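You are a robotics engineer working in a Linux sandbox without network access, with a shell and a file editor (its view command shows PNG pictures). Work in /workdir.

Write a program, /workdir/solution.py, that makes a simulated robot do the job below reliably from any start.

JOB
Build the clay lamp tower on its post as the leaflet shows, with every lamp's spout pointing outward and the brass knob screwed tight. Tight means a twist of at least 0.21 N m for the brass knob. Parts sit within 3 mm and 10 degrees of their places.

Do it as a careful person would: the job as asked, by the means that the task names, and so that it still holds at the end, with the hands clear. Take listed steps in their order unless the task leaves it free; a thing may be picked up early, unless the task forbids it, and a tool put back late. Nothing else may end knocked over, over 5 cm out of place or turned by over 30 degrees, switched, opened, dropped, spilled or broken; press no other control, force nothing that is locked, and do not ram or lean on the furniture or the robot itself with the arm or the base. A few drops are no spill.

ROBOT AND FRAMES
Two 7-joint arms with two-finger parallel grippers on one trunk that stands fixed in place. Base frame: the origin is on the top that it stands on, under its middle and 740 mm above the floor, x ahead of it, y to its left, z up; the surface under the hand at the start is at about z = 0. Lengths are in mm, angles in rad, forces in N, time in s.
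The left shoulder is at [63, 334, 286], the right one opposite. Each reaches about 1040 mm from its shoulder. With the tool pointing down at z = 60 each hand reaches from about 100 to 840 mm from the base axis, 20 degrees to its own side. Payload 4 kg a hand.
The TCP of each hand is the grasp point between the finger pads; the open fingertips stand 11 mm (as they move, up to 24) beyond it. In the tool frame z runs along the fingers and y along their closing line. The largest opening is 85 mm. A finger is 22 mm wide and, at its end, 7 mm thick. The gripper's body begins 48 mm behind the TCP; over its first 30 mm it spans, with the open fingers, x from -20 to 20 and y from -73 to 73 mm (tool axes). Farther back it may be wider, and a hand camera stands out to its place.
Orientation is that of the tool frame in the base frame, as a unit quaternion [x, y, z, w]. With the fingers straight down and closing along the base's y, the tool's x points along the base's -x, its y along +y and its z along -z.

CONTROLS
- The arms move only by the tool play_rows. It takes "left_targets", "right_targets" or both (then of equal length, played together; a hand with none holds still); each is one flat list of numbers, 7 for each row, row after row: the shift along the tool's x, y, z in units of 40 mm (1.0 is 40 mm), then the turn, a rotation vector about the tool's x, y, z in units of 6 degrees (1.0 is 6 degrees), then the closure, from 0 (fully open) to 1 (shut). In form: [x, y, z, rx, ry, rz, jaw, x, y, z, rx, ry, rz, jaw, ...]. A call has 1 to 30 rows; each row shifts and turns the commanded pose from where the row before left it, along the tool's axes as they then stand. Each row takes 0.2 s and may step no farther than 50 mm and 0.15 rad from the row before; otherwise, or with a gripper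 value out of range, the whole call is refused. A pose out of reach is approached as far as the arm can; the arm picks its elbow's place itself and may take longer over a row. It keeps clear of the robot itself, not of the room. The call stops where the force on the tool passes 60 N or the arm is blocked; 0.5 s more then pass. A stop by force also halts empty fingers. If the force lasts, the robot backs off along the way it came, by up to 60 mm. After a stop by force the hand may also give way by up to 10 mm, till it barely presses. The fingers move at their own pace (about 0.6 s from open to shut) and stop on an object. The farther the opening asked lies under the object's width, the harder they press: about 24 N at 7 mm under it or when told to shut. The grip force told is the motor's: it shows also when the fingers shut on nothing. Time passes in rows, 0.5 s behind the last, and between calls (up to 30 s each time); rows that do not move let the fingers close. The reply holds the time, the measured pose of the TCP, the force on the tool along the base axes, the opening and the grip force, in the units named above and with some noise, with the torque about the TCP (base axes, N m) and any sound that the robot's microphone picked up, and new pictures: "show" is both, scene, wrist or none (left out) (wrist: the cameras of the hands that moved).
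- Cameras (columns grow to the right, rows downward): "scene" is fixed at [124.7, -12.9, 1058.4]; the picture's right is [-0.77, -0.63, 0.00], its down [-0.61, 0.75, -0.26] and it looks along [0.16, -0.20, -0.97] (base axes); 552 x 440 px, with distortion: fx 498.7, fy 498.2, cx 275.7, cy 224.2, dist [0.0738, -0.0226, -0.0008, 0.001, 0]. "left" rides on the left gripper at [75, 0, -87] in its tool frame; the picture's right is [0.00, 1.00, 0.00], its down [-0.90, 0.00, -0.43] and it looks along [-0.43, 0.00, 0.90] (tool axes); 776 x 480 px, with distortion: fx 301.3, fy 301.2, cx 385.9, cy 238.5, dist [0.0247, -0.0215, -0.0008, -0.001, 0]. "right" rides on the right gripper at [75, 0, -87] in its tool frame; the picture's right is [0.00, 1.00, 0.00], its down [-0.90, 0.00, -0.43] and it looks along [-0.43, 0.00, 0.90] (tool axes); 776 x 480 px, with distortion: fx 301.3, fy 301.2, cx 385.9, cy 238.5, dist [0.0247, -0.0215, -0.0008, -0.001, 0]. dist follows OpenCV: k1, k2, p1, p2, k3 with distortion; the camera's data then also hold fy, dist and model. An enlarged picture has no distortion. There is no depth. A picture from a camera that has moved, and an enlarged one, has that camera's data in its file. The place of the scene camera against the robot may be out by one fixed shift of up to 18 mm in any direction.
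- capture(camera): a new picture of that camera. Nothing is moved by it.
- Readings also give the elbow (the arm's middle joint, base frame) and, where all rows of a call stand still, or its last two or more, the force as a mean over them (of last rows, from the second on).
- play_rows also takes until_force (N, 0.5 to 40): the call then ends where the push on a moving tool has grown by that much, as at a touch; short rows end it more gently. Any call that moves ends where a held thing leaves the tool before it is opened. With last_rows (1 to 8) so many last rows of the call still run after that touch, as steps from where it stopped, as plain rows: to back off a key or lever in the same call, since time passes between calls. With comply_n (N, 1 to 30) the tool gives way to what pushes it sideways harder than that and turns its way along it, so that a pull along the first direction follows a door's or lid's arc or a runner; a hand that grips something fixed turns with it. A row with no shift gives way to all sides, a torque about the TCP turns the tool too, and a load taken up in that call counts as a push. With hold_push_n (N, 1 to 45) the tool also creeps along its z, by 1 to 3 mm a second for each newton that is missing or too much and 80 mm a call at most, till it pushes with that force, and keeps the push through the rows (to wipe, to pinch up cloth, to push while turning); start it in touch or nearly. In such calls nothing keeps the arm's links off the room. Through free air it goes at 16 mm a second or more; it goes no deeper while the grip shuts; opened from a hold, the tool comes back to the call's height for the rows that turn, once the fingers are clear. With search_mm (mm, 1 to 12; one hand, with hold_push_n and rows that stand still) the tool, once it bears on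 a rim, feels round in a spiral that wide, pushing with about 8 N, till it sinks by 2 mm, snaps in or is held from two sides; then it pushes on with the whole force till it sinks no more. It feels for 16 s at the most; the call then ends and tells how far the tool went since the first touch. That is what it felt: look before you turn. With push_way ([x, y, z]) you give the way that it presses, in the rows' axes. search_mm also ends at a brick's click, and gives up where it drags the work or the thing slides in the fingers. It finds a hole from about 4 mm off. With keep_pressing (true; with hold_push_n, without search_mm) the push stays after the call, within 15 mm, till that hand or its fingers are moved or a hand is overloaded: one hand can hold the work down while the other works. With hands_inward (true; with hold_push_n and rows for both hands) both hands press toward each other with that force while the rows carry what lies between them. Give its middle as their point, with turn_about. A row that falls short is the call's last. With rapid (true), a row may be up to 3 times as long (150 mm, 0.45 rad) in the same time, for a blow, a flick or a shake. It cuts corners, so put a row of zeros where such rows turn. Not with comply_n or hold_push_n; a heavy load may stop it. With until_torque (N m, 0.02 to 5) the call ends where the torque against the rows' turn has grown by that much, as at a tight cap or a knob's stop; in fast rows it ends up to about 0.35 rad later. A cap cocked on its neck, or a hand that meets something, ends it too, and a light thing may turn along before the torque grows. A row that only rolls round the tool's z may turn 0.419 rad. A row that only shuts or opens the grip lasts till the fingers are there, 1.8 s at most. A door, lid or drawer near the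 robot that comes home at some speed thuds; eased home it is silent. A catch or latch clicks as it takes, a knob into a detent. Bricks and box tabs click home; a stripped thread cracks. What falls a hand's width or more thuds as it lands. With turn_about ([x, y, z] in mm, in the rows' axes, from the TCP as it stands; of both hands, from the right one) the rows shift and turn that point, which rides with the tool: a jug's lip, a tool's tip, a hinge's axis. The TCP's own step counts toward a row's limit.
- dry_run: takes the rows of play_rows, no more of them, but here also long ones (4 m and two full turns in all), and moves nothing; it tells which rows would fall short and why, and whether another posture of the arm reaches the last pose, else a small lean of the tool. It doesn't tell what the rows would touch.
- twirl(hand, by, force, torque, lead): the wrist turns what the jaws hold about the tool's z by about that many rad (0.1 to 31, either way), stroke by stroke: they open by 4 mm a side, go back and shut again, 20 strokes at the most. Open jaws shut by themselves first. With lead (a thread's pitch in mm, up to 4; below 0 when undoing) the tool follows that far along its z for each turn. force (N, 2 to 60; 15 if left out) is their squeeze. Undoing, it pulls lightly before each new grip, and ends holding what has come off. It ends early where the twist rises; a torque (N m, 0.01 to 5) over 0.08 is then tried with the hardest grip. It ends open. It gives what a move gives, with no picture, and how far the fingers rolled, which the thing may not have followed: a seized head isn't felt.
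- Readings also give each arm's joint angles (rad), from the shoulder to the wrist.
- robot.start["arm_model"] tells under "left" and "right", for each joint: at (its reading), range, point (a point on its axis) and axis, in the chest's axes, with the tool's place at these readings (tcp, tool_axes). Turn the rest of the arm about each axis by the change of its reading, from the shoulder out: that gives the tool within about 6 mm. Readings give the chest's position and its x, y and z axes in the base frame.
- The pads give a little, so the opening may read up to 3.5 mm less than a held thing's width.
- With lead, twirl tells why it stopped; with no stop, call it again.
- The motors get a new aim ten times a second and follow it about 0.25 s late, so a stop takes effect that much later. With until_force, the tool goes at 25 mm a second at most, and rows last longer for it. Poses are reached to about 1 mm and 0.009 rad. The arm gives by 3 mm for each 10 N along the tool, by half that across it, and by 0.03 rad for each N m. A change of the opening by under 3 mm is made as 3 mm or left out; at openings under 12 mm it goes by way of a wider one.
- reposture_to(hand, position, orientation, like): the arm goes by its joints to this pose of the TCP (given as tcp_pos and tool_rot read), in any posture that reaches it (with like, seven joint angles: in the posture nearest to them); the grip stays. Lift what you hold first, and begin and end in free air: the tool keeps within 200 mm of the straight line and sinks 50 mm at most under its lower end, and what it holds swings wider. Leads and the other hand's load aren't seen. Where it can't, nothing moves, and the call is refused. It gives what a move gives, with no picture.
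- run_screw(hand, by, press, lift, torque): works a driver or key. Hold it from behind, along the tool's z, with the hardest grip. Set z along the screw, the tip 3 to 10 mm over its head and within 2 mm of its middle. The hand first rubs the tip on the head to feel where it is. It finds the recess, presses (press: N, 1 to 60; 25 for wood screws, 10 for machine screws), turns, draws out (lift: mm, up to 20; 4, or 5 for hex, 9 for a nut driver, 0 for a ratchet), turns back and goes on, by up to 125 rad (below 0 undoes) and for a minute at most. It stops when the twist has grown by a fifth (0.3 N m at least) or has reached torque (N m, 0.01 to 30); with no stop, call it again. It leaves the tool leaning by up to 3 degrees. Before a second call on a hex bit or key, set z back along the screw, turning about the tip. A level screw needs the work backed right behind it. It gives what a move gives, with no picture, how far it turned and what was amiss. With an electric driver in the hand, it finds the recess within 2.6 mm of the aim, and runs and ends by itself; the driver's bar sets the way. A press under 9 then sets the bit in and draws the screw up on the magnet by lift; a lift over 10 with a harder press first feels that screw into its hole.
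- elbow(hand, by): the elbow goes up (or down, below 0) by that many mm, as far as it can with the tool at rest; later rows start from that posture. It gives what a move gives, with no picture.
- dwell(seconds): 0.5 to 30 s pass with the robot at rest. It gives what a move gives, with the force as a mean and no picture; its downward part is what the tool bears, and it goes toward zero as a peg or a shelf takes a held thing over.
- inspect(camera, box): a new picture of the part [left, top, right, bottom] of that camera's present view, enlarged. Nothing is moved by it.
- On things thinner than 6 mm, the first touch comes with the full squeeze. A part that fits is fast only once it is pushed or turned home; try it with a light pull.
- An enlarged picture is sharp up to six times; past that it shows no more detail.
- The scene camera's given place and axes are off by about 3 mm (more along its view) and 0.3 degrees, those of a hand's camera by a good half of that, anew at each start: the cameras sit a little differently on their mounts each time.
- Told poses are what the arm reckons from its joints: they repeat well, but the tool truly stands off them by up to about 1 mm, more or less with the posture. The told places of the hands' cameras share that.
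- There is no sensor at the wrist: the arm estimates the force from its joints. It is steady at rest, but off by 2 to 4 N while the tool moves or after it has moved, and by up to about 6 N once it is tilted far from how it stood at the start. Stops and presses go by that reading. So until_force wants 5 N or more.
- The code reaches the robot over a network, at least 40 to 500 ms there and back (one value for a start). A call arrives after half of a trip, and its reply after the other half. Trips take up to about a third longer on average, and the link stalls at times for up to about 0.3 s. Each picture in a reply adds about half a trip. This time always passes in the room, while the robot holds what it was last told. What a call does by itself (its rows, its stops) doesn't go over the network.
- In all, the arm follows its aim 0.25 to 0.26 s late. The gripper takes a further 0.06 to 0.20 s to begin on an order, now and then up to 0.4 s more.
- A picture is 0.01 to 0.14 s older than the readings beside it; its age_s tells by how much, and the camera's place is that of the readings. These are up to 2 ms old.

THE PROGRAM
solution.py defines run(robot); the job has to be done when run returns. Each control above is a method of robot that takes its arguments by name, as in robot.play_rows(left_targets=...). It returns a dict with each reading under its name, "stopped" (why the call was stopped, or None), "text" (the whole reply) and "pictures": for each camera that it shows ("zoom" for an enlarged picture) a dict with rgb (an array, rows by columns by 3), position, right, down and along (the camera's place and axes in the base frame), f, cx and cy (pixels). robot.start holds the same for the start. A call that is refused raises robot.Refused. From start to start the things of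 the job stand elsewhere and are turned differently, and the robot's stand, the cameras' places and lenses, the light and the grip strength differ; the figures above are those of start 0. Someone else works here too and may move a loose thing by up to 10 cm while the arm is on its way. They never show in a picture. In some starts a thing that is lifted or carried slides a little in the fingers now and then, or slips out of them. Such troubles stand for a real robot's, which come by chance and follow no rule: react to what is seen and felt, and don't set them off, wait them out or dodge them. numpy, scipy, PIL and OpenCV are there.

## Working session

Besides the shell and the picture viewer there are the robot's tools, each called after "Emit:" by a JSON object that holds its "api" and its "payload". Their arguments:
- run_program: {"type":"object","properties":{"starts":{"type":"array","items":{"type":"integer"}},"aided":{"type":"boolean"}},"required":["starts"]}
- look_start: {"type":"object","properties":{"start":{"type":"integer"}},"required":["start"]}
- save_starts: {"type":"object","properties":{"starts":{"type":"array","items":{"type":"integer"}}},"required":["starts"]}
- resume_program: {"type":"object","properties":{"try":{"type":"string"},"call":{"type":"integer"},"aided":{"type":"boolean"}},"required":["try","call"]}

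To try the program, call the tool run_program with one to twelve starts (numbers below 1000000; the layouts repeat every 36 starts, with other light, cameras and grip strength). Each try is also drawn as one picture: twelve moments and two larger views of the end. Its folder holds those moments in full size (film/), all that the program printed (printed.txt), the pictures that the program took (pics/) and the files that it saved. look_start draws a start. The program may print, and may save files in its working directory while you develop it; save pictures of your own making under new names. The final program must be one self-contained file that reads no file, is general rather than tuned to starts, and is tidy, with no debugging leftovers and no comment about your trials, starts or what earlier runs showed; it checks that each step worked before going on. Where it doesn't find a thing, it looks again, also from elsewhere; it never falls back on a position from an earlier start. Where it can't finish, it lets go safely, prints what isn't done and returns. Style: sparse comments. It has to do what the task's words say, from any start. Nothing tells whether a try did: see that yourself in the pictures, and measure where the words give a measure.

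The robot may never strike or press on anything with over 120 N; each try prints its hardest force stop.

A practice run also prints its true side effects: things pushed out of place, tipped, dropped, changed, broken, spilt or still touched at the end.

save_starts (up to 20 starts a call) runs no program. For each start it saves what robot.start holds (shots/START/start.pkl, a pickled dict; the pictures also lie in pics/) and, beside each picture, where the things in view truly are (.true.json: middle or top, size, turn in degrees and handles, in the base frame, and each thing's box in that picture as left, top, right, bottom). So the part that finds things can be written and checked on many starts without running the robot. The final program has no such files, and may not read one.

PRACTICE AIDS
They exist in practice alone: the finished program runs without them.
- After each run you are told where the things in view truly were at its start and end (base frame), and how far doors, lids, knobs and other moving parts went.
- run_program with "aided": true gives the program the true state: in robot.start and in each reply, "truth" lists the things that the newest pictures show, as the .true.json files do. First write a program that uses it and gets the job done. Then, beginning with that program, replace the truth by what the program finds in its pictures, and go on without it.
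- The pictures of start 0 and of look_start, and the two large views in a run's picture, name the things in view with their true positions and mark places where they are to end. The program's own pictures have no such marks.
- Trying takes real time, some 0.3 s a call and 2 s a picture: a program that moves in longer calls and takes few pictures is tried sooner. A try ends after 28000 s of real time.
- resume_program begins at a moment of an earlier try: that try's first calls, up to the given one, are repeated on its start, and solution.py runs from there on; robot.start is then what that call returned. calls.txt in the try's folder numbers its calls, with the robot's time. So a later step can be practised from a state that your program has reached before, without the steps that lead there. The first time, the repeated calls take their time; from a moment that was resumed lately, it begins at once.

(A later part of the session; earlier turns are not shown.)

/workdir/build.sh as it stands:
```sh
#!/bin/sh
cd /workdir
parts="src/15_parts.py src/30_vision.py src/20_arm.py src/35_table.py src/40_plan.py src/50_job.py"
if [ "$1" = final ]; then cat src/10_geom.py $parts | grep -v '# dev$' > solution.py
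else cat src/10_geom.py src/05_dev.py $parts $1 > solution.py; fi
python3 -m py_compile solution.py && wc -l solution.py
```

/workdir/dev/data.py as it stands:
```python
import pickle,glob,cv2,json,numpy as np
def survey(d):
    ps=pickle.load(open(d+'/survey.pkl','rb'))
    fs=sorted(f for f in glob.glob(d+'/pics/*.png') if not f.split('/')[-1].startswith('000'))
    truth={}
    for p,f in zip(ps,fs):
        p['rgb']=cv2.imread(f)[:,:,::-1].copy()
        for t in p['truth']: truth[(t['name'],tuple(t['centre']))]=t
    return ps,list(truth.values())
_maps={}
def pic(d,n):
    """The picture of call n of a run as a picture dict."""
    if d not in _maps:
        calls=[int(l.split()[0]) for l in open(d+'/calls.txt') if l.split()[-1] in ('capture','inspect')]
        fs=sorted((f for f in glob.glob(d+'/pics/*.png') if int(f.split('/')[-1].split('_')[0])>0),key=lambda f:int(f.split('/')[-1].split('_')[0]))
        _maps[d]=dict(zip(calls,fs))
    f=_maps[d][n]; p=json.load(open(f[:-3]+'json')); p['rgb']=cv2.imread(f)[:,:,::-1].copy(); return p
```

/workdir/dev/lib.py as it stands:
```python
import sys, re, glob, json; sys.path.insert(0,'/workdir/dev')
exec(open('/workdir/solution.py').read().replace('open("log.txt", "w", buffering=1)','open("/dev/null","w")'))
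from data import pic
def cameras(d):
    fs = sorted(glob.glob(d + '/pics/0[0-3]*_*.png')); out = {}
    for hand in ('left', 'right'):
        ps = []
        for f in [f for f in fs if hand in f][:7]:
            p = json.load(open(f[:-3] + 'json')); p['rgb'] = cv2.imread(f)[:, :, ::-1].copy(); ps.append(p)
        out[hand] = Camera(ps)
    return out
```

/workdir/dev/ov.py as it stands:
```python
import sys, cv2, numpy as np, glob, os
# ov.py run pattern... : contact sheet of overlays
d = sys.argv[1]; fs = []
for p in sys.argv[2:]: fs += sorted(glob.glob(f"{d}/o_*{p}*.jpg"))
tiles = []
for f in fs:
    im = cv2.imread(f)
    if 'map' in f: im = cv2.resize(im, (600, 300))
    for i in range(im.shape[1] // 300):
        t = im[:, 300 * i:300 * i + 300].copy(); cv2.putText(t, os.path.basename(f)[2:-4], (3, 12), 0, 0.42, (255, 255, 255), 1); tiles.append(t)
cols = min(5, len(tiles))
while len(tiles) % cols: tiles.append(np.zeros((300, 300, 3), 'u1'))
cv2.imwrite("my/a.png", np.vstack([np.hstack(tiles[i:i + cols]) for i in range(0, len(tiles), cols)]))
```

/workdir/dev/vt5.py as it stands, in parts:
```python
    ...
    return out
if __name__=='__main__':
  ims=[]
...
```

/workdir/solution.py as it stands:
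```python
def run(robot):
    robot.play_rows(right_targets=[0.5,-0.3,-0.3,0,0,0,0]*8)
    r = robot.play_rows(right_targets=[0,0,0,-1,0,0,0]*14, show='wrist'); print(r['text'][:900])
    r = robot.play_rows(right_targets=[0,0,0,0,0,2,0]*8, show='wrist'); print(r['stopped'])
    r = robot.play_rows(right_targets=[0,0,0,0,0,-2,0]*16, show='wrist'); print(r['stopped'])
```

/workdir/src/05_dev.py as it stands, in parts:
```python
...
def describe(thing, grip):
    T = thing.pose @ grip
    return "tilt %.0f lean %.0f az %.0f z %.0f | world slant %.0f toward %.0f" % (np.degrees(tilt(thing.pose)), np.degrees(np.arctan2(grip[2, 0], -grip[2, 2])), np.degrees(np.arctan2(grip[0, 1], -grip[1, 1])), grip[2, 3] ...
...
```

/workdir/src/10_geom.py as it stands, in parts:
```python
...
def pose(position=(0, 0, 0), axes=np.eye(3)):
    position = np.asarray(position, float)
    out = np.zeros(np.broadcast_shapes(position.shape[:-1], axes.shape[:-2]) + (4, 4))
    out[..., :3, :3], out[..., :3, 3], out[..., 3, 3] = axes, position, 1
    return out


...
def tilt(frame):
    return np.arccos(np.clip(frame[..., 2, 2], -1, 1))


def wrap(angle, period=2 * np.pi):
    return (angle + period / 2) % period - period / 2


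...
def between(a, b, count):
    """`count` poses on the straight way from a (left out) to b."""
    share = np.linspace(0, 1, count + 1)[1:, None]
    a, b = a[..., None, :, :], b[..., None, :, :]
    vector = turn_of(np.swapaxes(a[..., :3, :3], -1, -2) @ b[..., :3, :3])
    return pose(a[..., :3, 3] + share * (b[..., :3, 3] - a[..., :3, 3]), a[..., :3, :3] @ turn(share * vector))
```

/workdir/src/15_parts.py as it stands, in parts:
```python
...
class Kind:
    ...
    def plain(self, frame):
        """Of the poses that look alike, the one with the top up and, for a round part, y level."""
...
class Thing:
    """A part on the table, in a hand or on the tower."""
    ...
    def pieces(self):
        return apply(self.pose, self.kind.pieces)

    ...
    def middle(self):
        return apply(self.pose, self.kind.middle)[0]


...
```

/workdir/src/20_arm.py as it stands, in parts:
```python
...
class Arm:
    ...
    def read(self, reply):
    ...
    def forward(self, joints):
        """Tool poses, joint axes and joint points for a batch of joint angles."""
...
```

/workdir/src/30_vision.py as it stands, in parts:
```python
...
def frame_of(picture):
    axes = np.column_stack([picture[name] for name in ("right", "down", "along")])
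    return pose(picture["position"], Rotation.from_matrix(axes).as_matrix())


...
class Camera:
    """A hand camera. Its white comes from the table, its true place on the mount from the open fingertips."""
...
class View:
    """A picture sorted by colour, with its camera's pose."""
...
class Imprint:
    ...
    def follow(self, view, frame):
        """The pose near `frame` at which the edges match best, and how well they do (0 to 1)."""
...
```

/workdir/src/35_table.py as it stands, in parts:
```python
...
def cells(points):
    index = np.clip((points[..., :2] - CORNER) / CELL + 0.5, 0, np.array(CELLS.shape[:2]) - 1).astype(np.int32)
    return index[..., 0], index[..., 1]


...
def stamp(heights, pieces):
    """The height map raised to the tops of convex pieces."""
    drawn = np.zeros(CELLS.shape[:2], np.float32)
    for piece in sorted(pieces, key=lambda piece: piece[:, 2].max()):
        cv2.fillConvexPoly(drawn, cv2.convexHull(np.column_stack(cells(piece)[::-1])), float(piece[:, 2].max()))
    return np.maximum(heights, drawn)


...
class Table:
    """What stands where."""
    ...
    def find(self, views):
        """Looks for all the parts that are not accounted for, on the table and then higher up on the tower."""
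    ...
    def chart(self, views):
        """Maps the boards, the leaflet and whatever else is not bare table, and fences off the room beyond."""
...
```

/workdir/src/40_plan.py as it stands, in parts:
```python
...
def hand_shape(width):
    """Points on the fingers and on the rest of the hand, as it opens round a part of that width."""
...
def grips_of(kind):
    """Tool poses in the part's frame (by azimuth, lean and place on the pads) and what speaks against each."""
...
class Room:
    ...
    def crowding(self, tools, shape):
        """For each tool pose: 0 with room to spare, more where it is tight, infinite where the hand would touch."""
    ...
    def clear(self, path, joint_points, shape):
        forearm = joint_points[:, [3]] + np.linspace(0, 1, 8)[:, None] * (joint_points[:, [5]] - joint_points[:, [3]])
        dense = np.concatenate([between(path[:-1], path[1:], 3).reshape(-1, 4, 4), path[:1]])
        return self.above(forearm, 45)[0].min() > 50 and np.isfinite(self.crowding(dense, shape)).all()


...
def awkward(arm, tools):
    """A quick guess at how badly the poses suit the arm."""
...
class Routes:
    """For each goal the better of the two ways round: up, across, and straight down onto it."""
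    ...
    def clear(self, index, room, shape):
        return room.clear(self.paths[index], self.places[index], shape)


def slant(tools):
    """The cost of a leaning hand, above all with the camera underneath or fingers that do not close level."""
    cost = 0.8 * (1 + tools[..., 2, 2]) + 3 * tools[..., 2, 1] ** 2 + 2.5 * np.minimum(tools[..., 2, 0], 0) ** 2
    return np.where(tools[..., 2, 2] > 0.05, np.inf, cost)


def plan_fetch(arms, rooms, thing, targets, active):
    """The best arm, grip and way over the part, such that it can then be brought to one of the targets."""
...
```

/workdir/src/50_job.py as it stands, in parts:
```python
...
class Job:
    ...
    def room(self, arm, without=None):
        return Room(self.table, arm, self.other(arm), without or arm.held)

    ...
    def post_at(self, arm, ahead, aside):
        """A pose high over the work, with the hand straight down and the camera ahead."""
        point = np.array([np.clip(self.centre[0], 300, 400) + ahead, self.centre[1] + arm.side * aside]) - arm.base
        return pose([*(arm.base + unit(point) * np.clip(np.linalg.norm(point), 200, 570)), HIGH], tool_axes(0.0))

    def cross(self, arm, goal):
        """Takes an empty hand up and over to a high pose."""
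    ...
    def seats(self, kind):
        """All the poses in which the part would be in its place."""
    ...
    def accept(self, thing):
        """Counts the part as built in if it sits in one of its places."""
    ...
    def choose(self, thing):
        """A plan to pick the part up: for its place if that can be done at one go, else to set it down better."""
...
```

View /workdir/my/a.png

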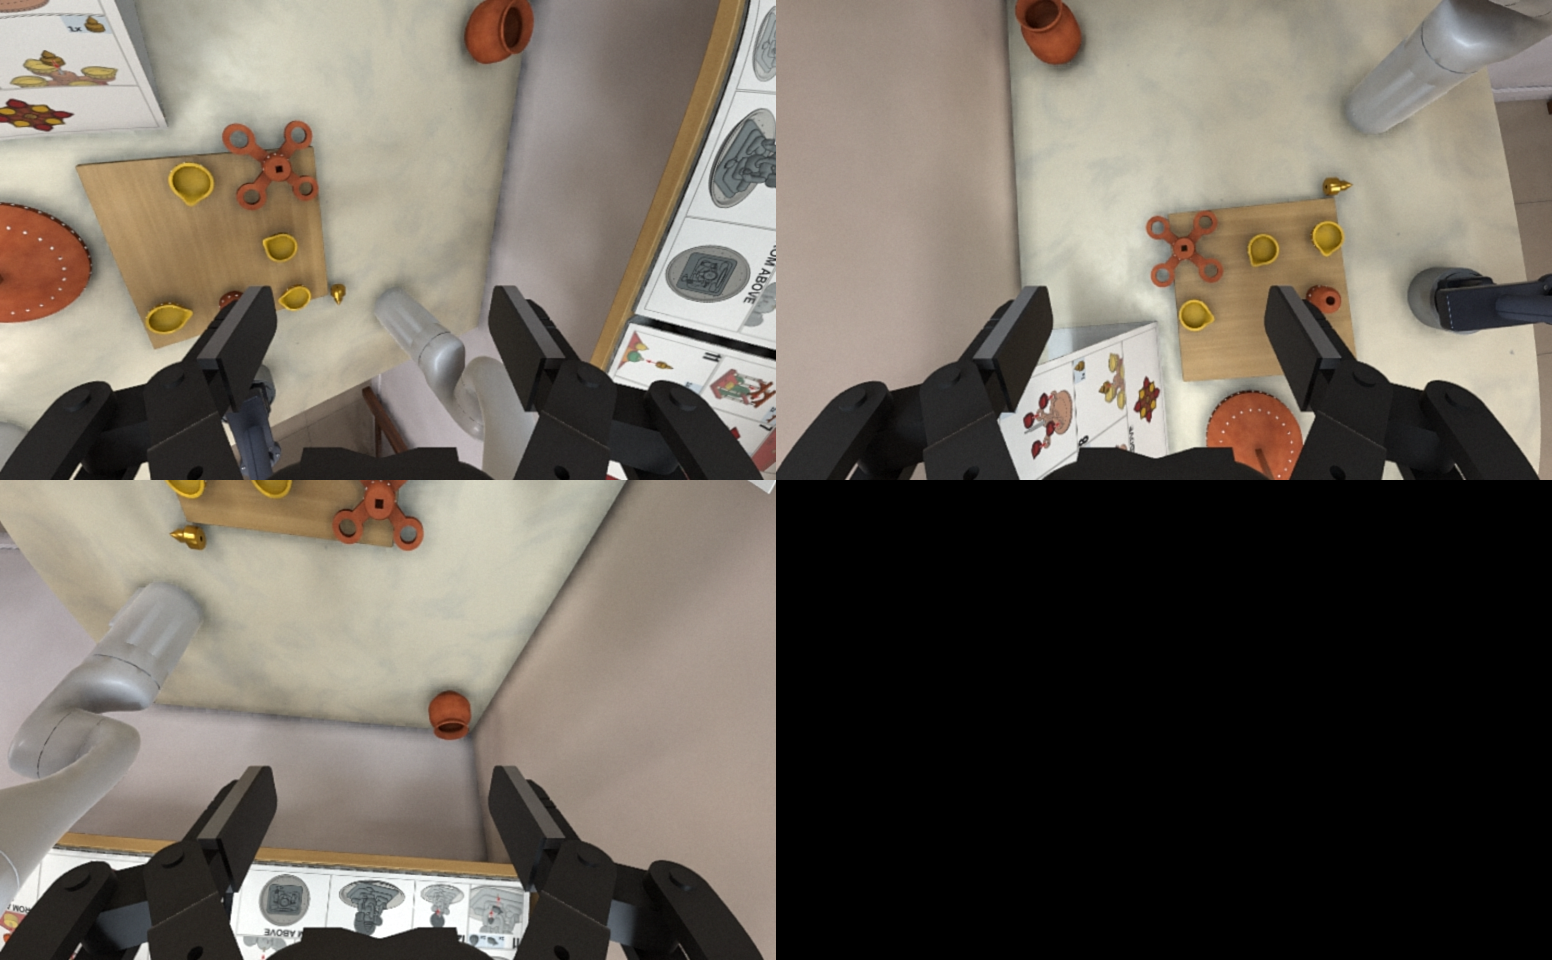

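```bash
cd /workdir && ./build.sh >/dev/null && cat > /tmp/t.py <<'EOF'
exec(open('/workdir/dev/lib.py').read())
def load(n):
    p=json.load(open(f'/workdir/runs/013_start5/pics/{n}_right.json')); p['rgb']=cv2.imread(f'/workdir/runs/013_start5/pics/{n}_right.png')[:,:,::-1].copy(); return p
def ray(p,u,v):
    K=np.array([[p['f'],0,p['cx']],[0,p['fy'],p['cy']],[0,0,1]])
    x=cv2.undistortPoints(np.array([[[u,v]]],float),K,np.array(p['dist'],float))[0,0]
    return frame_of(p)[:3,:3]@np.r_[x,1]
a,b=load('023'),load('026')
for name,la,lb in (('front top',[(743,5),(612,345)],[(5,368),(510,397)]),('front bottom',[(722,5),(597,345)],[(5,352),(510,382)])):
    na=np.cross(*[ray(a,*q) for q in la]); nb=np.cross(*[ray(b,*q) for q in lb])
    for x in (0,300,600):
        print(name,x,np.linalg.solve(np.array([na,nb,[1,0,0]]),[na@a['position'],nb@b['position'],x]))
for q in [(165,225),(480,250)]:
    r=ray(b,*q); print('table edge', b['position']+r*(-b['position'][2]/r[2]))
EOF
python3 /tmp/t.py
python3 - <<'EOF'
import json,glob,pickle,numpy as np
for s in range(36):
    T=[]
    for f in glob.glob(f'/workdir/shots/{s}/**/*.true.json',recursive=True):
        d=json.load(open(f)); T+= d if isinstance(d,list) else d.get('things',[])
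    g=lambda n:[t['centre'] for t in T if t['name']==n][:1]
    st=pickle.load(open(f'/workdir/shots/{s}/start.pkl','rb'))
    print(s,g('lamp tower foot'),g('narrow tier board'),g('wide tier board'),st['right_elbow'],st['right_tcp_pos'],st['left_elbow'])
EOF
```

```text
front top 0 [   0.  -318.3  411.9]
front top 300 [ 300.  -373.7  398.2]
front top 600 [ 600.  -429.1  384.5]
front bottom 0 [   0.  -361.9  388.6]
front bottom 300 [ 300.  -411.2  373.8]
front bottom 600 [ 600.  -460.6  358.9]
table edge [-117.5 -652.1    0. ]
table edge [ 716.5 -628.     0. ]
0 [[398.0, -190.0, 97.0]] [[388.0, -440.0, 6.0]] [] [249.0, -321.1, 661.9] [492.7, -518.3, 321.7] [321.9, 141.9, 555.9]
1 [[321.0, 10.0, 97.0]] [[388.0, -240.0, 6.0]] [[379.0, 266.0, 6.0]] [216.1, -339.0, 677.0] [436.3, -144.5, 255.0] [174.0, 334.8, 691.0]
2 [[430.0, -234.0, 97.0]] [[390.0, -492.0, 6.0]] [[396.0, 7.0, 6.0]] [223.1, -390.9, 669.0] [446.0, -606.2, 304.2] [231.0, 141.0, 621.1]
3 [[386.0, -172.0, 97.0]] [[388.0, -440.0, 6.0]] [] [182.1, -215.0, 672.0] [411.0, -429.5, 336.5] [298.9, 143.9, 577.9]
4 [[422.0, -197.0, 97.0]] [[374.0, -444.0, 6.0]] [] [205.0, -304.1, 679.8] [453.9, -457.5, 255.4] [304.0, 178.9, 594.1]
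5 [[324.0, 197.0, 97.0]] [[288.0, -40.0, 6.0]] [] [175.8, -214.0, 673.1] [376.0, 14.8, 281.9] [115.0, 332.9, 703.0]
6 [[366.0, -140.0, 97.0]] [[343.0, -388.0, 6.0]] [] [230.0, -400.9, 664.0] [445.0, -606.6, 252.7] [301.9, 150.0, 579.0]
7 [[441.0, -185.0, 97.0]] [[389.0, -458.0, 6.0]] [[388.0, 60.0, 6.0]] [159.0, -299.0, 694.1] [426.8, -459.9, 344.4] [269.8, 248.0, 641.2]
8 [[215.0, 15.0, 97.0]] [[288.0, -240.0, 6.0]] [] [227.0, -319.0, 671.9] [444.3, -119.0, 251.7] [132.1, 382.0, 697.1]
9 [[444.0, -197.0, 97.0]] [[388.0, -440.0, 6.0]] [[387.0, 77.0, 6.0]] [112.9, -336.9, 703.0] [375.2, -502.7, 339.2] [293.9, 243.0, 625.1]
10 [[387.0, -175.0, 97.0]] [[396.0, -437.0, 6.0]] [] [127.9, -334.1, 700.9] [388.9, -491.9, 314.1] [299.0, 190.2, 603.0]
11 [[401.0, -190.0, 97.0]] [[379.0, -442.0, 6.0]] [] [140.2, -325.0, 698.8] [394.4, -487.4, 299.7] [322.0, 145.9, 560.0]
12 [[394.0, -190.0, 97.0]] [[365.0, -444.0, 6.0]] [[377.0, 49.0, 6.0]] [124.9, -332.9, 702.2] [390.8, -491.1, 332.0] [170.0, 197.2, 669.9]
13 [[464.0, -237.0, 97.0]] [[388.0, -490.0, 6.0]] [] [182.1, -405.0, 682.1] [394.1, -608.8, 261.4] [322.1, 144.0, 557.9]
14 [[442.0, -237.0, 97.0]] [[386.0, -492.0, 6.0]] [] [190.9, -332.8, 686.1] [440.6, -512.5, 310.6] [317.0, 167.0, 576.9]
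15 [[247.0, 112.0, 97.0]] [] [[288.0, 360.0, 6.0]] [163.9, -231.0, 681.0] [376.0, -1.7, 336.2] [203.9, 316.1, 680.9]
16 [[375.0, -182.0, 97.0]] [] [[386.0, 59.0, 6.0]] [201.0, -310.1, 682.2] [460.2, -487.2, 346.7] [198.1, 178.1, 653.0]
17 [[425.0, -193.0, 97.0]] [] [[383.0, 63.0, 6.0]] [158.1, -308.2, 694.0] [416.4, -483.6, 348.2] [318.0, 191.1, 586.9]
18 [[398.0, -190.0, 97.0]] [] [[390.0, 76.0, 6.0]] [196.1, -394.9, 679.0] [428.5, -599.3, 314.8] [226.9, 134.0, 619.0]
19 [[421.0, -177.0, 97.0]] [[391.0, -444.0, 6.0]] [[388.0, 60.0, 6.0]] [228.1, -399.1, 664.9] [454.7, -599.6, 268.2] [305.0, 213.0, 606.9]
20 [[398.0, -190.0, 97.0]] [[388.0, -440.0, 6.0]] [] [195.0, -420.0, 673.9] [416.5, -626.2, 281.1] [296.1, 152.1, 586.0]
21 [[390.0, -181.0, 97.0]] [[353.0, -439.0, 6.0]] [] [245.9, -369.0, 661.0] [467.0, -588.1, 305.4] [323.1, 141.9, 555.8]
22 [[398.0, 110.0, 97.0]] [[388.0, -140.0, 6.0]] [[388.0, 360.0, 6.0]] [175.1, -219.1, 674.9] [376.5, 1.5, 267.6] [225.1, 238.1, 661.9]
23 [[378.0, -180.0, 97.0]] [[338.0, -440.0, 6.0]] [] [212.9, -370.0, 676.0] [445.3, -568.3, 292.1] [240.0, 148.0, 619.9]
24 [[232.0, 210.0, 97.0]] [[284.0, -48.0, 6.0]] [[285.0, 465.0, 6.0]] [186.0, -178.1, 656.9] [371.8, 57.5, 253.3] [218.9, 410.1, 666.9]
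25 [[380.0, -251.0, 97.0]] [[338.0, -490.0, 6.0]] [[335.0, 11.0, 6.0]] [201.0, -334.2, 681.9] [439.0, -524.2, 293.9] [312.1, 188.0, 591.0]
26 [[398.0, -175.0, 97.0]] [[385.0, -430.0, 6.0]] [[384.0, 70.0, 6.0]] [175.2, -320.1, 691.1] [425.9, -480.1, 277.6] [274.0, 242.9, 637.0]
27 [[408.0, -184.0, 97.0]] [[388.0, -440.0, 6.0]] [[383.0, 71.0, 6.0]] [200.0, -391.1, 678.1] [420.0, -609.4, 319.0] [297.0, 133.9, 571.9]
28 [[266.0, 212.0, 97.0]] [[288.0, -40.0, 6.0]] [[288.0, 460.0, 6.0]] [186.1, -179.9, 658.0] [371.9, 55.5, 256.3] [185.9, 360.9, 686.1]
29 [[419.0, -190.0, 97.0]] [[388.0, -440.0, 6.0]] [[396.0, 46.0, 6.0]] [177.2, -300.0, 688.9] [436.2, -473.5, 336.2] [214.2, 192.0, 652.1]
30 [[366.0, -136.0, 97.0]] [[388.0, -390.0, 6.0]] [] [154.0, -558.0, 626.8] [403.2, -365.6, 333.2] [294.0, 199.0, 610.0]
31 [[363.0, 114.0, 97.0]] [[372.0, -133.0, 6.0]] [[388.0, 360.0, 6.0]] [294.9, -284.1, 631.9] [536.8, -85.5, 287.8] [262.9, 227.1, 639.9]
32 [[414.0, -189.0, 97.0]] [[378.0, -446.0, 6.0]] [] [135.9, -582.2, 614.1] [380.4, -387.8, 340.3] [305.2, 129.0, 563.2]
33 [[395.0, -202.0, 97.0]] [[388.0, -440.0, 6.0]] [] [243.1, -373.0, 662.0] [470.9, -579.9, 286.2] [284.1, 239.8, 631.1]
34 [[385.0, -247.0, 97.0]] [[338.0, -490.0, 6.0]] [] [239.0, -330.1, 667.1] [476.9, -514.5, 266.0] [309.2, 147.0, 572.0]
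35 [[405.0, 12.0, 97.0]] [[388.0, -240.0, 6.0]] [[388.0, 260.0, 6.0]] [183.1, -356.0, 688.0] [429.3, -164.9, 335.9] [170.7, 338.0, 692.0]
```

```bash
cd /workdir && cat >> /tmp/t.py <<'EOF'
print('---')
def wood(p, pts, vertical):
    out=[]
    for c,lo,hi in pts:
        line=(p['rgb'][lo:hi,c] if vertical else p['rgb'][c,lo:hi]).astype(float)
        w=np.flatnonzero((line[:,0]-line[:,2]>45)&(line[:,1]>60))
        out.append([((c,lo+i) if vertical else (lo+i,c)) for i in (w[0],w[-1])])
    return out
A=wood(a,[(10,700,760),(150,660,720),(300,600,660)],False); B=wood(b,[(150,350,385),(400,360,410),(500,370,410)],True)
print(A,B)
for k in (0,1):
  for qa in A:
    for qb in B:
        ra,rb=ray(a,*qa[k]),ray(b,*qb[k])
        t=np.linalg.solve(np.column_stack([ra[1:],-rb[1:]]),(np.array(b['position'])-a['position'])[1:])
        print(k,a['position']+t[0]*ra, b['position']+t[1]*rb)
EOF
python3 /tmp/t.py | sed -n '/---/,$p'
```

```text
---
[[(np.int64(717), 10), (np.int64(741), 10)], [(np.int64(672), 150), (np.int64(695), 150)], [(np.int64(614), 300), (np.int64(633), 300)]] [[(150, np.int64(359)), (150, np.int64(372))], [(400, np.int64(376)), (400, np.int64(389))], [(500, np.int64(383)), (500, np.int64(395))]]
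0 [ 566.  -415.   370.1] [ 143.  -415.   370.1]
0 [ 567.  -420.9  368.2] [ 477.4 -420.9  368.2]
0 [ 567.6 -424.6  367.1] [ 623.5 -424.6  367.1]
0 [ 450.8 -423.4  368.5] [ 137.9 -423.4  368.5]
0 [ 450.  -429.6  366.6] [ 478.6 -429.6  366.6]
0 [ 449.5 -433.4  365.4] [ 627.4 -433.4  365.4]
0 [ 269.2 -427.7  367.7] [ 135.3 -427.7  367.7]
0 [ 265.5 -434.   365.8] [ 479.2 -434.   365.8]
0 [ 263.3 -437.9  364.6] [ 629.5 -437.9  364.6]
1 [ 567.7 -429.6  383.6] [ 141.7 -429.6  383.6]
1 [ 567.9 -430.9  383.2] [ 479.1 -430.9  383.2]
1 [ 570.  -443.3  379.9] [ 629.1 -443.3  379.9]
1 [ 452.2 -433.9  382.9] [ 139.2 -433.9  382.9]
1 [ 452.  -435.2  382.6] [ 479.7 -435.2  382.6]
1 [ 450.5 -447.9  379.2] [ 631.1 -447.9  379.2]
1 [ 274.3 -438.8  382.2] [ 136.3 -438.8  382.2]
1 [ 273.6 -440.2  381.8] [ 480.4 -440.2  381.8]
1 [ 266.4 -453.2  378.4] [ 633.5 -453.2  378.4]
```

```bash
cd /workdir && cat dev/data.py; sed -n 1,40p runs/011_start22/log.txt | cut -c1-220; ls runs/011_start22/pics | head -40 | tr '\n' ' '; grep -c . runs/011_start22/calls.txt; sed -n 1,60p runs/011_start22/calls.txt | awk '{printf "%s:%s ",$1,$4}'
```

```text
import pickle,glob,cv2,json,numpy as np
def survey(d):
    ps=pickle.load(open(d+'/survey.pkl','rb'))
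    fs=sorted(f for f in glob.glob(d+'/pics/*.png') if not f.split('/')[-1].startswith('000'))
    truth={}
    for p,f in zip(ps,fs):
        p['rgb']=cv2.imread(f)[:,:,::-1].copy()
        for t in p['truth']: truth[(t['name'],tuple(t['centre']))]=t
    return ps,list(truth.values())
_maps={}
def pic(d,n):
    """The picture of call n of a run as a picture dict."""
    if d not in _maps:
        calls=[int(l.split()[0]) for l in open(d+'/calls.txt') if l.split()[-1] in ('capture','inspect')]
        fs=sorted((f for f in glob.glob(d+'/pics/*.png') if int(f.split('/')[-1].split('_')[0])>0),key=lambda f:int(f.split('/')[-1].split('_')[0]))
        _maps[d]=dict(zip(calls,fs))
    f=_maps[d][n]; p=json.load(open(f[:-3]+'json')); p['rgb']=cv2.imread(f)[:,:,::-1].copy(); return p
   17 centre [400. 110.]
   44 survey: 15 things; offsets [ 0.4 -0.   2.2] [-1.7  0.1  1.9] real 48
   44    off: short bead [518.1 204.4  17.4] err [ 0.1 -0.6 -1.6] tilt 0/32 dyaw 0.0
   44    off: red lamp [234.3 469.6  12.9] err [ 1.6 -5.  -0.2] tilt 52/49 dyaw 0.0
   56    look short bead [0. 0. 0.]
   58    look short bead [   0. -150.    0.]
   58    examine short bead m0.48 n64 err [ 0.4 -0.5 -5. ] tilt 0/32 dyaw 0.0 #51
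   64 plan short bead left cost 6.7 tilt 0 lean 48 az -75 z 29 | world slant 48 toward -65
   71    confirm d[ 0.  -1.1  0. ] r[ 0. -0. -0.] short bead m0.36 n24 err [ 1.5 -0.1 -5. ] tilt 0/32 dyaw 0.0 #60
   75    confirm d[ 0.2 -0.7  0.2] r[-0. -0.  0.] short bead m0.30 n17 err [ 1.2 -0.5 -5. ] tilt 0/32 dyaw 0.0 #63
   77    gripped 40.7 24.2 [ 0.5 -0.4 -0.2] [ 0.  -1.5  1.3]
   86    look foot [100. 150.   0.]
   88    look foot [-150.  150.   50.]
   88    tower d[ 2.5 -1.3  0.3] r-0.1 foot m0.66 n46 err [ 2.5 -2.4 -1. ] tilt 0/0 dyaw 0.0 #75
   91    follow 0.84 n900 d[0.  0.2 0.6] r[-0.2  0.3 -0.4] err [ 0.5 -0.9 -4.9] tilt 0/32 dyaw 0.0 #78
   95    over the mouth [ -0.2   0.4 158.4] [-0.1 -0.4  0. ] [ 2.2 -0.5  1.7]
   98    stopped: the force on the tool changed by as much as was asked; the c [403.  116.1 218.9] [ 1.3 -2.3  0.1] 40.7
   98    lowered [ -0.4  -1.3 150.8] [-0.7  0.2 -0.2] [ 1.3 -2.3  0.1] 40.7
  102    look foot [100. 150.   0.]
  105    look foot [-100.  150.    0.]
  105    tower d[-0.2 -0.3  0.2] r-1.0 foot m0.69 n47 err [ 2.4 -2.7 -1.1] tilt 0/0 dyaw 0.0 #93
  107    follow 0.83 n900 d[-0.3 -0.1  0.8] r[1.2 0.  0.9] err [-0.2 -1.6 -4.4] tilt 1/31 dyaw 0.0 #96
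  112    over the mouth [  0.1  -0.2 159.3] [-0.1  0.1  0.4] [ 0.1 -3.3 -0.5]
  114    stopped: the force on the tool changed by as much as was asked; the c [407.5 113.8 213.9] [-0.8 -3.3  1.7] 39.3
  114    lowered [ -0.3  -0.9 146.7] [-0.2  0.1 -0.1] [-0.8 -3.3  1.7] 39.3
  119    look foot [-50. 200.   0.]
  122    look foot [100. 150.   0.]
  122    tower d[-0.8 -0.6  0.3] r-4.9 foot m0.67 n49 err [ 1.5 -3.4 -1.1] tilt 0/0 dyaw 0.0 #111
  124    follow 0.49 n900 d[-1.8 -1.   5.2] r[1.4 2.9 4.1] err [ 0.9 -1.6 -3.3] tilt 3/27 dyaw 0.0 #114
  124    no reach left 24 0 0 [ 0.1  0.6  0.   1.5 -0.6  1.6  2.4]
  127    follow 0.47 n900 d[ 0.2 -0.4 -0. ] r[1.5 0.8 1.9] err [-0.6 -2.  -3.1] tilt 2/30 dyaw 0.0 #117
  132    over the mouth [ 0.2 -0.  13.6] [ 0.5 -0.2  0.1] [ 1.4 -1.4 -1.3]
  136    lowered [0.2 0.2 3.1] [-0.1  0.1 -0. ] [1.6 1.  5.9] 39.3
  148    look short bead [0. 0. 0.]
  150    look short bead [  50. -150.    0.]
  150    examine short bead m0.44 n64 err [ 0.2 -1.6  0. ] tilt 0/0 dyaw 0.0 #135
  150 plan short bead left cost 4.6 tilt 0 lean 48 az -30 z 29 | world slant 48 toward -118
  156    confirm d[-0.1  0.5 -0.1] r[ 0.  0. -0.] short bead m0.09 n31 err [-0.1 -1.2 -0. ] tilt 0/0 dyaw 0.0 #140
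  160    confirm d[-0.4  0.4 -0.4] r[ 0.  0. -0.] short bead m0.11 n20 err [ 0.1 -0.9 -0. ] tilt 0/0 dyaw 0.0 #143
  162    gripped 39.7 19.2 [-0.5 -0.  -0.3] [ 0.3 -1.2  1.3]
000_left.json 000_left.png 000_right.json 000_right.png 000_scene.json 000_scene.png 003_left.json 003_left.png 008_left.json 008_left.png 009_right.json 009_right.png 014_right.json 014_right.png 024_left.json 024_left.png 028_left.json 028_left.png 031_left.json 031_left.png 035_left.json 035_left.png 038_right.json 038_right.png 042_right.json 042_right.png 045_right.json 045_right.png 049_right.json 049_right.png 053_left.json 053_left.png 056_zoom.json 056_zoom.png 060_zoom.json 060_zoom.png 071_zoom.json 071_zoom.png 074_zoom.json 074_zoom.png 371
1:play_rows 2:play_rows 3:capture 4:dry_run 5:play_rows 6:elbow 7:capture 8:capture 9:dry_run 10:play_rows 11:elbow 12:capture 13:dry_run 14:play_rows 15:elbow 16:dry_run 17:play_rows 18:elbow 19:dry_run 20:play_rows 21:capture 22:dry_run 23:play_rows 24:capture 25:dry_run 26:play_rows 27:capture 28:dry_run 29:play_rows 30:capture 31:dry_run 32:play_rows 33:capture 34:dry_run 35:play_rows 36:capture 37:dry_run 38:play_rows 39:capture 40:dry_run 41:play_rows 42:capture 43:dry_run 44:play_rows 45:capture 46:dry_run 47:play_rows 48:inspect 49:dry_run 50:play_rows 51:inspect 52:dry_run 53:dry_run 54:play_rows 55:elbow 56:dry_run 57:play_rows 58:play_rows 59:play_rows 60:inspect 
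```

```bash
cd /workdir && cat > dev/mkstate.py <<'EOF'
"""Rebuilds the first survey of a run from its pictures -> my/state_S.pkl"""
exec(open('/workdir/dev/lib.py').read())
import data
for d in sys.argv[1:]:
    S=d.split('start')[-1]
    calls=[int(l.split()[0]) for l in open(d+'/calls.txt') if l.split()[-1]=='capture']
    if len(calls)<12: print(d,'too few'); continue
    cams=cameras(d); ps=[pic(d,n) for n in calls[4:12]]
    views=[View(cams['left' if i<4 else 'right'],p) for i,p in enumerate(ps)]
    t=Table(); t.find(views); t.chart(views)
    pickle.dump(dict(things=[(x.kind.name,x.pose,x.placed) for x in t.things],ground=t.ground,level=t.level),open(f'/workdir/my/state_{S}.pkl','wb'))
    print(d,len(t.things))
EOF
sed -n 1,30p runs/008_start8/calls.txt | awk '{printf "%s:%s ",$1,$4}'; ls runs/008_start8 runs/008_start8/pics | tr '\n' ' '; python3 dev/mkstate.py runs/011_start{0,3,14,22,35}
```

```text
1:play_rows 2:play_rows 3:play_rows 4:capture 5:play_rows 6:capture 7:play_rows 8:play_rows 9:capture 10:play_rows 11:capture 12:play_rows 13:capture 14:play_rows 15:capture 16:play_rows 17:capture 18:play_rows 19:capture runs/008_start8: calls.txt film film.png pics printed.txt solution.py survey.pkl  runs/008_start8/pics: 000_left.json 000_left.png 000_right.json 000_right.png 000_scene.json 000_scene.png 004_left.json 004_left.png 006_right.json 006_right.png 011_left.json 011_left.png 014_right.json 014_right.png 016_left.json 016_left.png 019_left.json 019_left.png 021_right.json 021_right.png 024_right.json 024_right.png runs/011_start0 15
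runs/011_start3 15
runs/011_start14 15
runs/011_start22 15
runs/011_start35 15
```

```bash
cd /workdir && python3 dev/ov.py runs/011_start22 '0051*' '0060*' '0078*' '0135*' '0336*' '*map*'; ls runs/011_start22/*.jpg | head -20
```

```text
runs/011_start22/o_0042_map.jpg
runs/011_start22/o_0051_examine_shortbead.jpg
runs/011_start22/o_0060_confirm_shortbead.jpg
runs/011_start22/o_0063_confirm_shortbead.jpg
runs/011_start22/o_0075_tower_foot.jpg
runs/011_start22/o_0078_follow_shortbead.jpg
runs/011_start22/o_0093_tower_foot.jpg
runs/011_start22/o_0096_follow_shortbead.jpg
runs/011_start22/o_0111_tower_foot.jpg
runs/011_start22/o_0114_follow_shortbead.jpg
runs/011_start22/o_0117_follow_shortbead.jpg
runs/011_start22/o_0135_examine_shortbead.jpg
runs/011_start22/o_0140_confirm_shortbead.jpg
runs/011_start22/o_0143_confirm_shortbead.jpg
runs/011_start22/o_0155_tower_foot.jpg
runs/011_start22/o_0158_follow_shortbead.jpg
runs/011_start22/o_0173_tower_foot.jpg
runs/011_start22/o_0176_follow_shortbead.jpg
runs/011_start22/o_0179_follow_shortbead.jpg
runs/011_start22/o_0195_tower_foot.jpg
```

View /workdir/my/a.png

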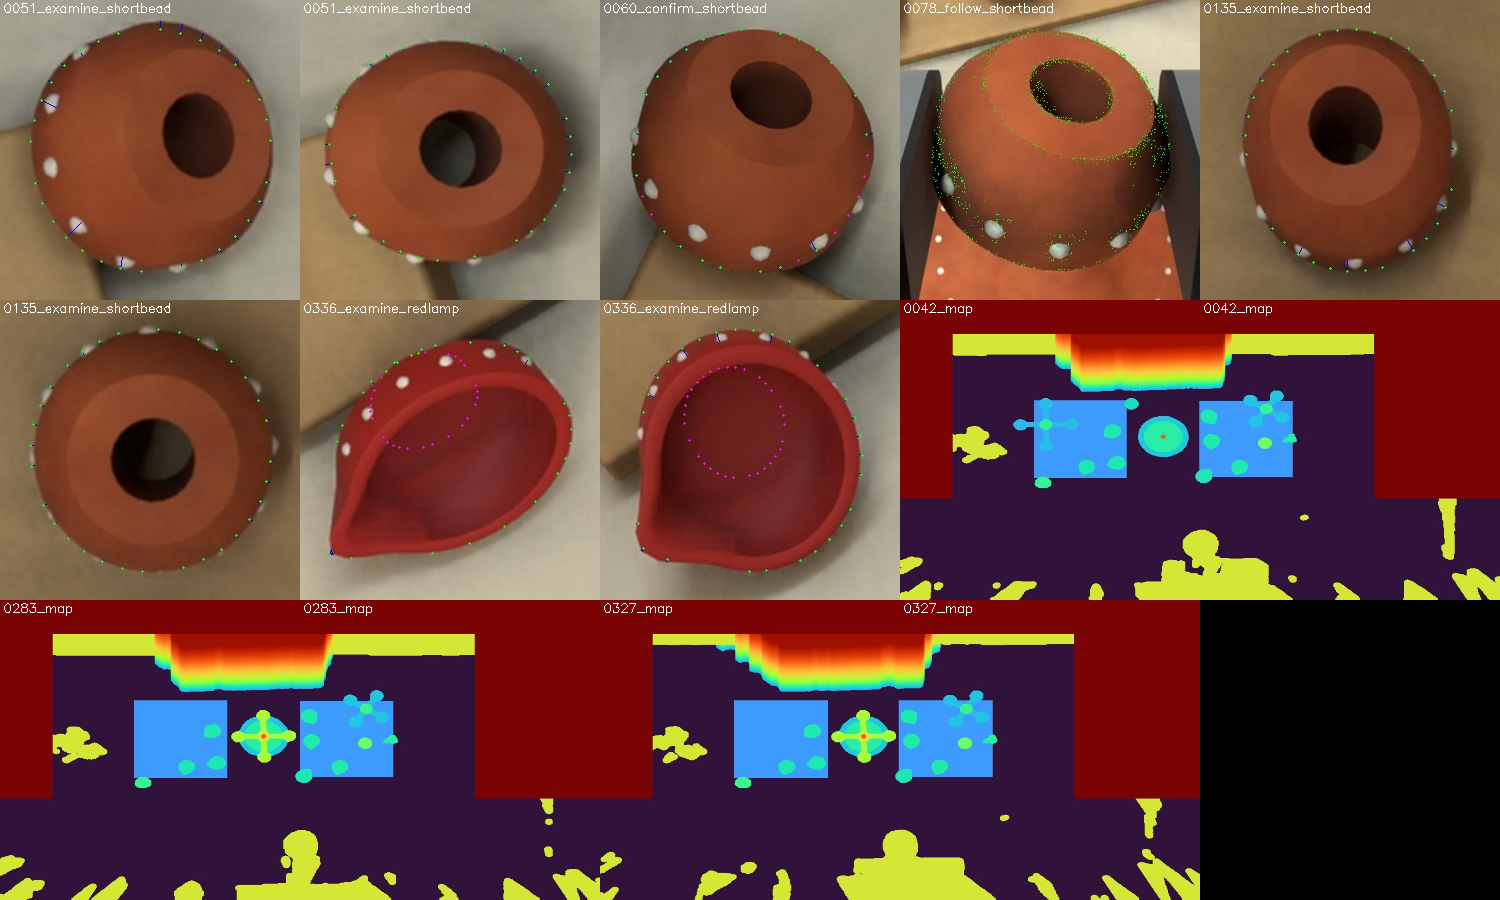

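```bash
cd /workdir && cat > dev/mkstate8.py <<'EOF'
exec(open('/workdir/dev/lib.py').read())
import data
for d in sys.argv[1:]:
    S=d.split('start')[-1]
    ps,truth=data.survey(d)
    hands=[f.split('_')[-1][:-4] for f in sorted(f for f in glob.glob(d+'/pics/*.png') if not f.split('/')[-1].startswith('000'))]
    cams={h:Camera([p for p,g in zip(ps,hands) if g==h]) for h in ('left','right')}
    views=[View(cams[h],p) for p,h in zip(ps,hands)]
    t=Table(); t.find(views); t.chart(views)
    pickle.dump(dict(things=[(x.kind.name,x.pose,x.placed) for x in t.things],ground=t.ground,level=t.level),open(f'/workdir/my/state_{S}.pkl','wb'))
    print(d,len(t.things))
EOF
python3 dev/mkstate8.py runs/008_start{5,8,15,16,24,28,31,33,34}
cat > dev/harness.py <<'EOF'
exec(open('/workdir/dev/lib.py').read())
KINDS={k.name:k for k in (FOOT,POST,*STEPS)}
class Fake:
    class Refused(Exception): pass
    def __init__(s,S): s.start=pickle.load(open(f'/workdir/shots/{S}/start.pkl','rb'))
    def dry_run(s,**k): return {'text':''}
def elbow_up(arm,goal):
    w=goal[:2,3]-arm.base
    best=None
    for j7 in (-2,0,2):
        q=np.array([arm_j1(arm,np.arctan2(w[1],w[0])),0.4,0,1.5,0,1.2,j7])
        a=arm.forward(q[None])[0][0]
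        ang,_,m=arm.follow(q,between(a,goal,12)[None]); q=ang[0,-1]
        for _ in range(6):
            q[[2,4]]=0; q=arm.follow(q,np.array([[goal]*3]))[0][0,-1]
        q[6]=wrap(q[6])
        if best is None or abs(q[2])<abs(best[2]): best=q
    arm.joints=best; arm.at=arm.aim=goal
def arm_j1(arm,bearing):
    q=np.array([[0,0.4,0,1.5,0,1.2,0],[0.1,0.4,0,1.5,0,1.2,0]]); p=arm.forward(q)[2][:,5,:2]-arm.base; b=np.arctan2(p[:,1],p[:,0])
    return wrap(bearing-b[0])*np.sign(wrap(b[1]-b[0]))
def load(S):
    st=pickle.load(open(f'/workdir/my/state_{S}.pkl','rb'))
    job=Job(Fake(S)); t=job.table; t.ground,t.level=st['ground'],st['level']
    for n,P,placed in st['things']:
        th=Thing(KINDS[n],P); th.placed=placed; t.things.append(th)
    job.centre=t.all(FOOT)[0].pose[:2,3]
    job.take_over=lambda arm:None
    if hasattr(job,'wall_from_centre'): job.wall_from_centre()
    for arm in job.arms: elbow_up(arm,job.post_at(arm,-80,390))
    return job
def build_to(job,n):
    for kind in STEPS[len(job.done):n]:
        loose=[th for th in job.table.all(kind) if not th.placed]
        th=min(loose,key=lambda th:tilt(th.pose)); th.pose=kind.plain(job.seats(kind)[0]); assert job.accept(th)
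EOF
cat > /tmp/t.py <<'EOF'
exec(open('/workdir/dev/harness.py').read())
for S in (0,3,5,8,14,15,16,22,24,28,31,33,34,35):
    job=load(S)
    for n,kind in enumerate(STEPS):
        if n and kind is STEPS[n-1]: continue
        build_to(job,n)
        for th in job.table.all(kind):
            t0=time.time(); rooms=[job.room(a,th) for a in job.arms]
            p=plan_fetch(job.arms,rooms,th,job.seats(kind),None); how='direct'
            if not p:
                how='rest'
                try: p=job.choose(th)
                except Trouble: p=None
            if not p or how=='rest' or p[0]>6: print(S,kind.name,th.middle,'tilt %.0f'%np.degrees(tilt(th.pose)),how,*(('%.1f'%p[0],p[1].hand,describe(th,p[2])) if p else ('NONE',)),'%.1fs'%(time.time()-t0),flush=True)
EOF
time python3 /tmp/t.py
```

```text
runs/008_start5 14
runs/008_start8 14
runs/008_start15 15
runs/008_start16 15
runs/008_start24 15
runs/008_start28 14
runs/008_start31 15
runs/008_start33 15
runs/008_start34 15
0 red lamp [233.7 -76.3  12.4] tilt 49 rest 2.4 left tilt 49 lean 48 az 15 z 31 | world slant 5 toward -176 1.6s
0 yellow lamp [ 374.7 -322.5   22.2] tilt 0 rest NONE 2.8s
0 yellow lamp [ 234.4 -371.6   12.9] tilt 54 rest 6.0 right tilt 54 lean 90 az -15 z 27 | world slant 39 toward -169 1.6s
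5 red lamp [281.8 354.8  23.1] tilt 0 direct 6.0 left tilt 0 lean -18 az 150 z 30 | world slant 18 toward -41 0.3s
5 red lamp [186.6 438.8  44.3] tilt 164 rest NONE 0.9s
5 red lamp [190.8 360.5  26.8] tilt 0 rest 4.6 left tilt 0 lean -35 az 180 z 32 | world slant 35 toward 72 1.2s
8 red lamp [136.4 322.   18.3] tilt 55 rest NONE 2.6s
15 red lamp [192.2 420.8  24.1] tilt 0 rest 2.8 left tilt 0 lean -35 az 180 z 27 | world slant 35 toward 29 1.4s
15 red lamp [189.5 339.2  26.2] tilt 0 rest 3.1 right tilt 0 lean 48 az -30 z 33 | world slant 48 toward 130 1.3s
15 yellow lamp [ 188.8 -118.7   43.3] tilt 165 rest NONE 1.0s
15 brass knob [ 151.3 -277.1   19.6] tilt 91 rest NONE 2.3s
16 red lamp [231.6  93.6  12.6] tilt 52 rest 3.3 left tilt 52 lean 63 az 30 z 29 | world slant 12 toward 175 1.3s
22 red lamp [288.  338.8  22.5] tilt 0 rest 1.5 left tilt 0 lean -18 az -165 z 30 | world slant 18 toward -4 1.6s
22 red lamp [234.3 469.6  12.9] tilt 52 direct 6.6 left tilt 52 lean -65 az 15 z 30 | world slant 14 toward -2 0.2s
24 red lamp [187.7 528.   22.5] tilt 0 direct 7.9 left tilt 0 lean -50 az -45 z 33 | world slant 50 toward 164 0.3s
24 red lamp [188.3 366.3  25.7] tilt 0 rest 4.6 left tilt 0 lean -35 az -150 z 30 | world slant 35 toward 44 0.9s
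24 brass knob [ 166.1 -185.3   16.2] tilt 94 rest NONE 2.4s
28 red lamp [284.1 354.5  22.5] tilt 0 rest 2.4 left tilt 0 lean -18 az -135 z 30 | world slant 18 toward 34 1.0s
28 red lamp [193.6 360.8  26.9] tilt 0 rest 4.3 left tilt 0 lean -35 az -150 z 32 | world slant 35 toward 42 0.9s
28 red lamp [191.  441.8  29.5] tilt 14 rest 3.9 left tilt 14 lean -35 az -150 z 29 | world slant 23 toward 11 1.3s
28 red lamp [135.4 548.   15.3] tilt 58 rest 4.6 left tilt 58 lean 56 az -15 z 32 | world slant 10 toward -175 0.9s
31 red lamp [233.9 343.5  14.8] tilt 49 direct 6.4 left tilt 49 lean 80 az 135 z 27 | world slant 35 toward 167 0.2s
31 brass knob [ 363.2 -253.6   22.3] tilt 90 direct 6.5 right tilt 90 lean 90 az 0 z 14 | world slant 0 toward 177 0.4s
33 red lamp [273.3 216.5  16.7] tilt 53 rest 5.3 left tilt 53 lean 56 az -30 z 34 | world slant 21 toward 110 0.8s
33 brass knob [ 300.1 -607.3   14.5] tilt 0 rest NONE 3.9s
35 yellow lamp [ 236.8 -312.2   17.2] tilt 58 rest 8.5 right tilt 58 lean 71 az -15 z 31 | world slant 26 toward -164 0.9s
real	2m31.975s
user	2m19.772s
sys	0m9.741s
```

```bash
cd /workdir && cat > dev/diag.py <<'EOF'
exec(open('/workdir/dev/harness.py').read())
def diag(S,name,near):
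    job=load(S); kind=KINDS[name]; build_to(job,STEPS.index(kind))
    th=min(job.table.all(kind),key=lambda t:np.linalg.norm(t.middle[:2]-near))
    print('==',S,name,th.middle,'tilt %.0f'%np.degrees(tilt(th.pose)),'axis',th.pose[:3,2]*10,'x',th.pose[:3,0]*10,'lowest',th.pieces[...,2].min())
    shape,(grips,cost)=hand_shape(kind.width),grips_of(kind); picks=th.pose@grips
    for arm in job.arms:
        room=job.room(arm,th); ok=np.isfinite(cost+slant(picks)); n0=ok.sum()
        free=np.zeros_like(ok); free[ok]=np.isfinite(room.crowding(picks[ok],shape))
        reach=np.isfinite(awkward(arm,picks)); both=free&reach
        out=[arm.hand,'grips',n0,'free',free.sum(),'reach',(ok&reach).sum(),'both',both.sum()]
        if both.any():
            idx=np.flatnonzero(both)[::max(1,both.sum()//150)]; P=picks.reshape(-1,4,4)[idx]
            r=Routes(arm,arm.joints,arm.at,P); f=np.isfinite(r.cost)
            out+=['routes',f.sum(),'of',len(P),'clear',sum(r.clear(i,room,shape) for i in np.flatnonzero(f))]
        print(*out)
    return job,th
if __name__=='__main__':
    for a in [(0,'yellow lamp',(374,-322)),(8,'red lamp',(136,322)),(15,'brass knob',(151,-277)),(24,'brass knob',(166,-185)),(33,'brass knob',(300,-607)),(22,'red lamp',(234,470)),(3,'brass knob',(343,-555))]: diag(*a)
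EOF
python3 dev/diag.py
```

```text
== 0 yellow lamp [ 374.7 -322.5   22.2] tilt 0 axis [ 0.  0. 10.] x [ 9.5 -3.2 -0. ] lowest 9.669432485996229
left grips 2688 free 16 reach 907 both 0
right grips 2688 free 61 reach 1858 both 0
== 8 red lamp [136.4 322.   18.3] tilt 55 axis [-8.2  0.3  5.7] x [-1.4  9.6 -2.5] lowest 0.24747485242151157
left grips 2208 free 0 reach 1267 both 0
right grips 2208 free 0 reach 1337 both 0
== 15 brass knob [ 151.3 -277.1   19.6] tilt 91 axis [-1.5 -9.9 -0.2] x [  0.    0.2 -10. ] lowest 4.6971512222309695
left grips 2650 free 0 reach 287 both 0
right grips 2650 free 0 reach 1681 both 0
== 24 brass knob [ 166.1 -185.3   16.2] tilt 94 axis [ 4.  -9.1 -0.6] x [ -0.3   0.6 -10. ] lowest 1.5916812633209627
left grips 2198 free 0 reach 735 both 0
right grips 2198 free 0 reach 1329 both 0
== 33 brass knob [ 300.1 -607.3   14.5] tilt 0 axis [ 0.  0. 10.] x [ 8.  6. -0.] lowest -6.50611139675192
left grips 4608 free 0 reach 250 both 0
right grips 4608 free 0 reach 3943 both 0
== 22 red lamp [234.3 469.6  12.9] tilt 52 axis [-7.8  0.1  6.2] x [ 5.9 -2.9  7.5] lowest -4.177006636166093
left grips 1923 free 184 reach 843 both 72 routes 68 of 72 clear 68
right grips 1923 free 0 reach 327 both 0
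== 3 brass knob [ 341.2 -554.5   30.3] tilt 0 axis [ 0.  0. 10.] x [ 9.7 -2.6 -0. ] lowest 9.280497097381723
left grips 4608 free 0 reach 501 both 0
right grips 4608 free 163 reach 3895 both 133 routes 108 of 133 clear 107
```

```bash
cd /workdir && cat > /tmp/t.py <<'EOF'
__name__='x'
exec(open('/workdir/dev/diag.py').read())
ims=[]
for a in [(0,'yellow lamp',(374,-322)),(8,'red lamp',(136,322)),(15,'brass knob',(151,-277)),(24,'brass knob',(166,-185)),(33,'brass knob',(300,-607)),(22,'red lamp',(234,470)),(3,'brass knob',(343,-555)),(0,'yellow lamp',(234,-371))]:
    S,name,near=a
    job=load(S); kind=KINDS[name]; build_to(job,STEPS.index(kind))
    th=min(job.table.all(kind),key=lambda t:np.linalg.norm(t.middle[:2]-near))
    H=stamp(job.room(job.arms[1],th).maps[0],th.pieces); i,j=cells(th.middle)
    im=cv2.applyColorMap((np.sqrt(np.minimum(H,300)/300)*255).astype('u1'),cv2.COLORMAP_TURBO)
    im=cv2.getRectSubPix(im,(180,180),(float(j),float(i)))[::-1,::-1]
    im=cv2.resize(im,None,fx=2,fy=2,interpolation=cv2.INTER_NEAREST); cv2.putText(im,f'{S} {name}',(3,14),0,0.5,(255,255,255)); ims.append(im)
cv2.imwrite('my/a.png',np.vstack([np.hstack(ims[:4]),np.hstack(ims[4:])]))
EOF
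python3 /tmp/t.py
```

```text
(no output)
```

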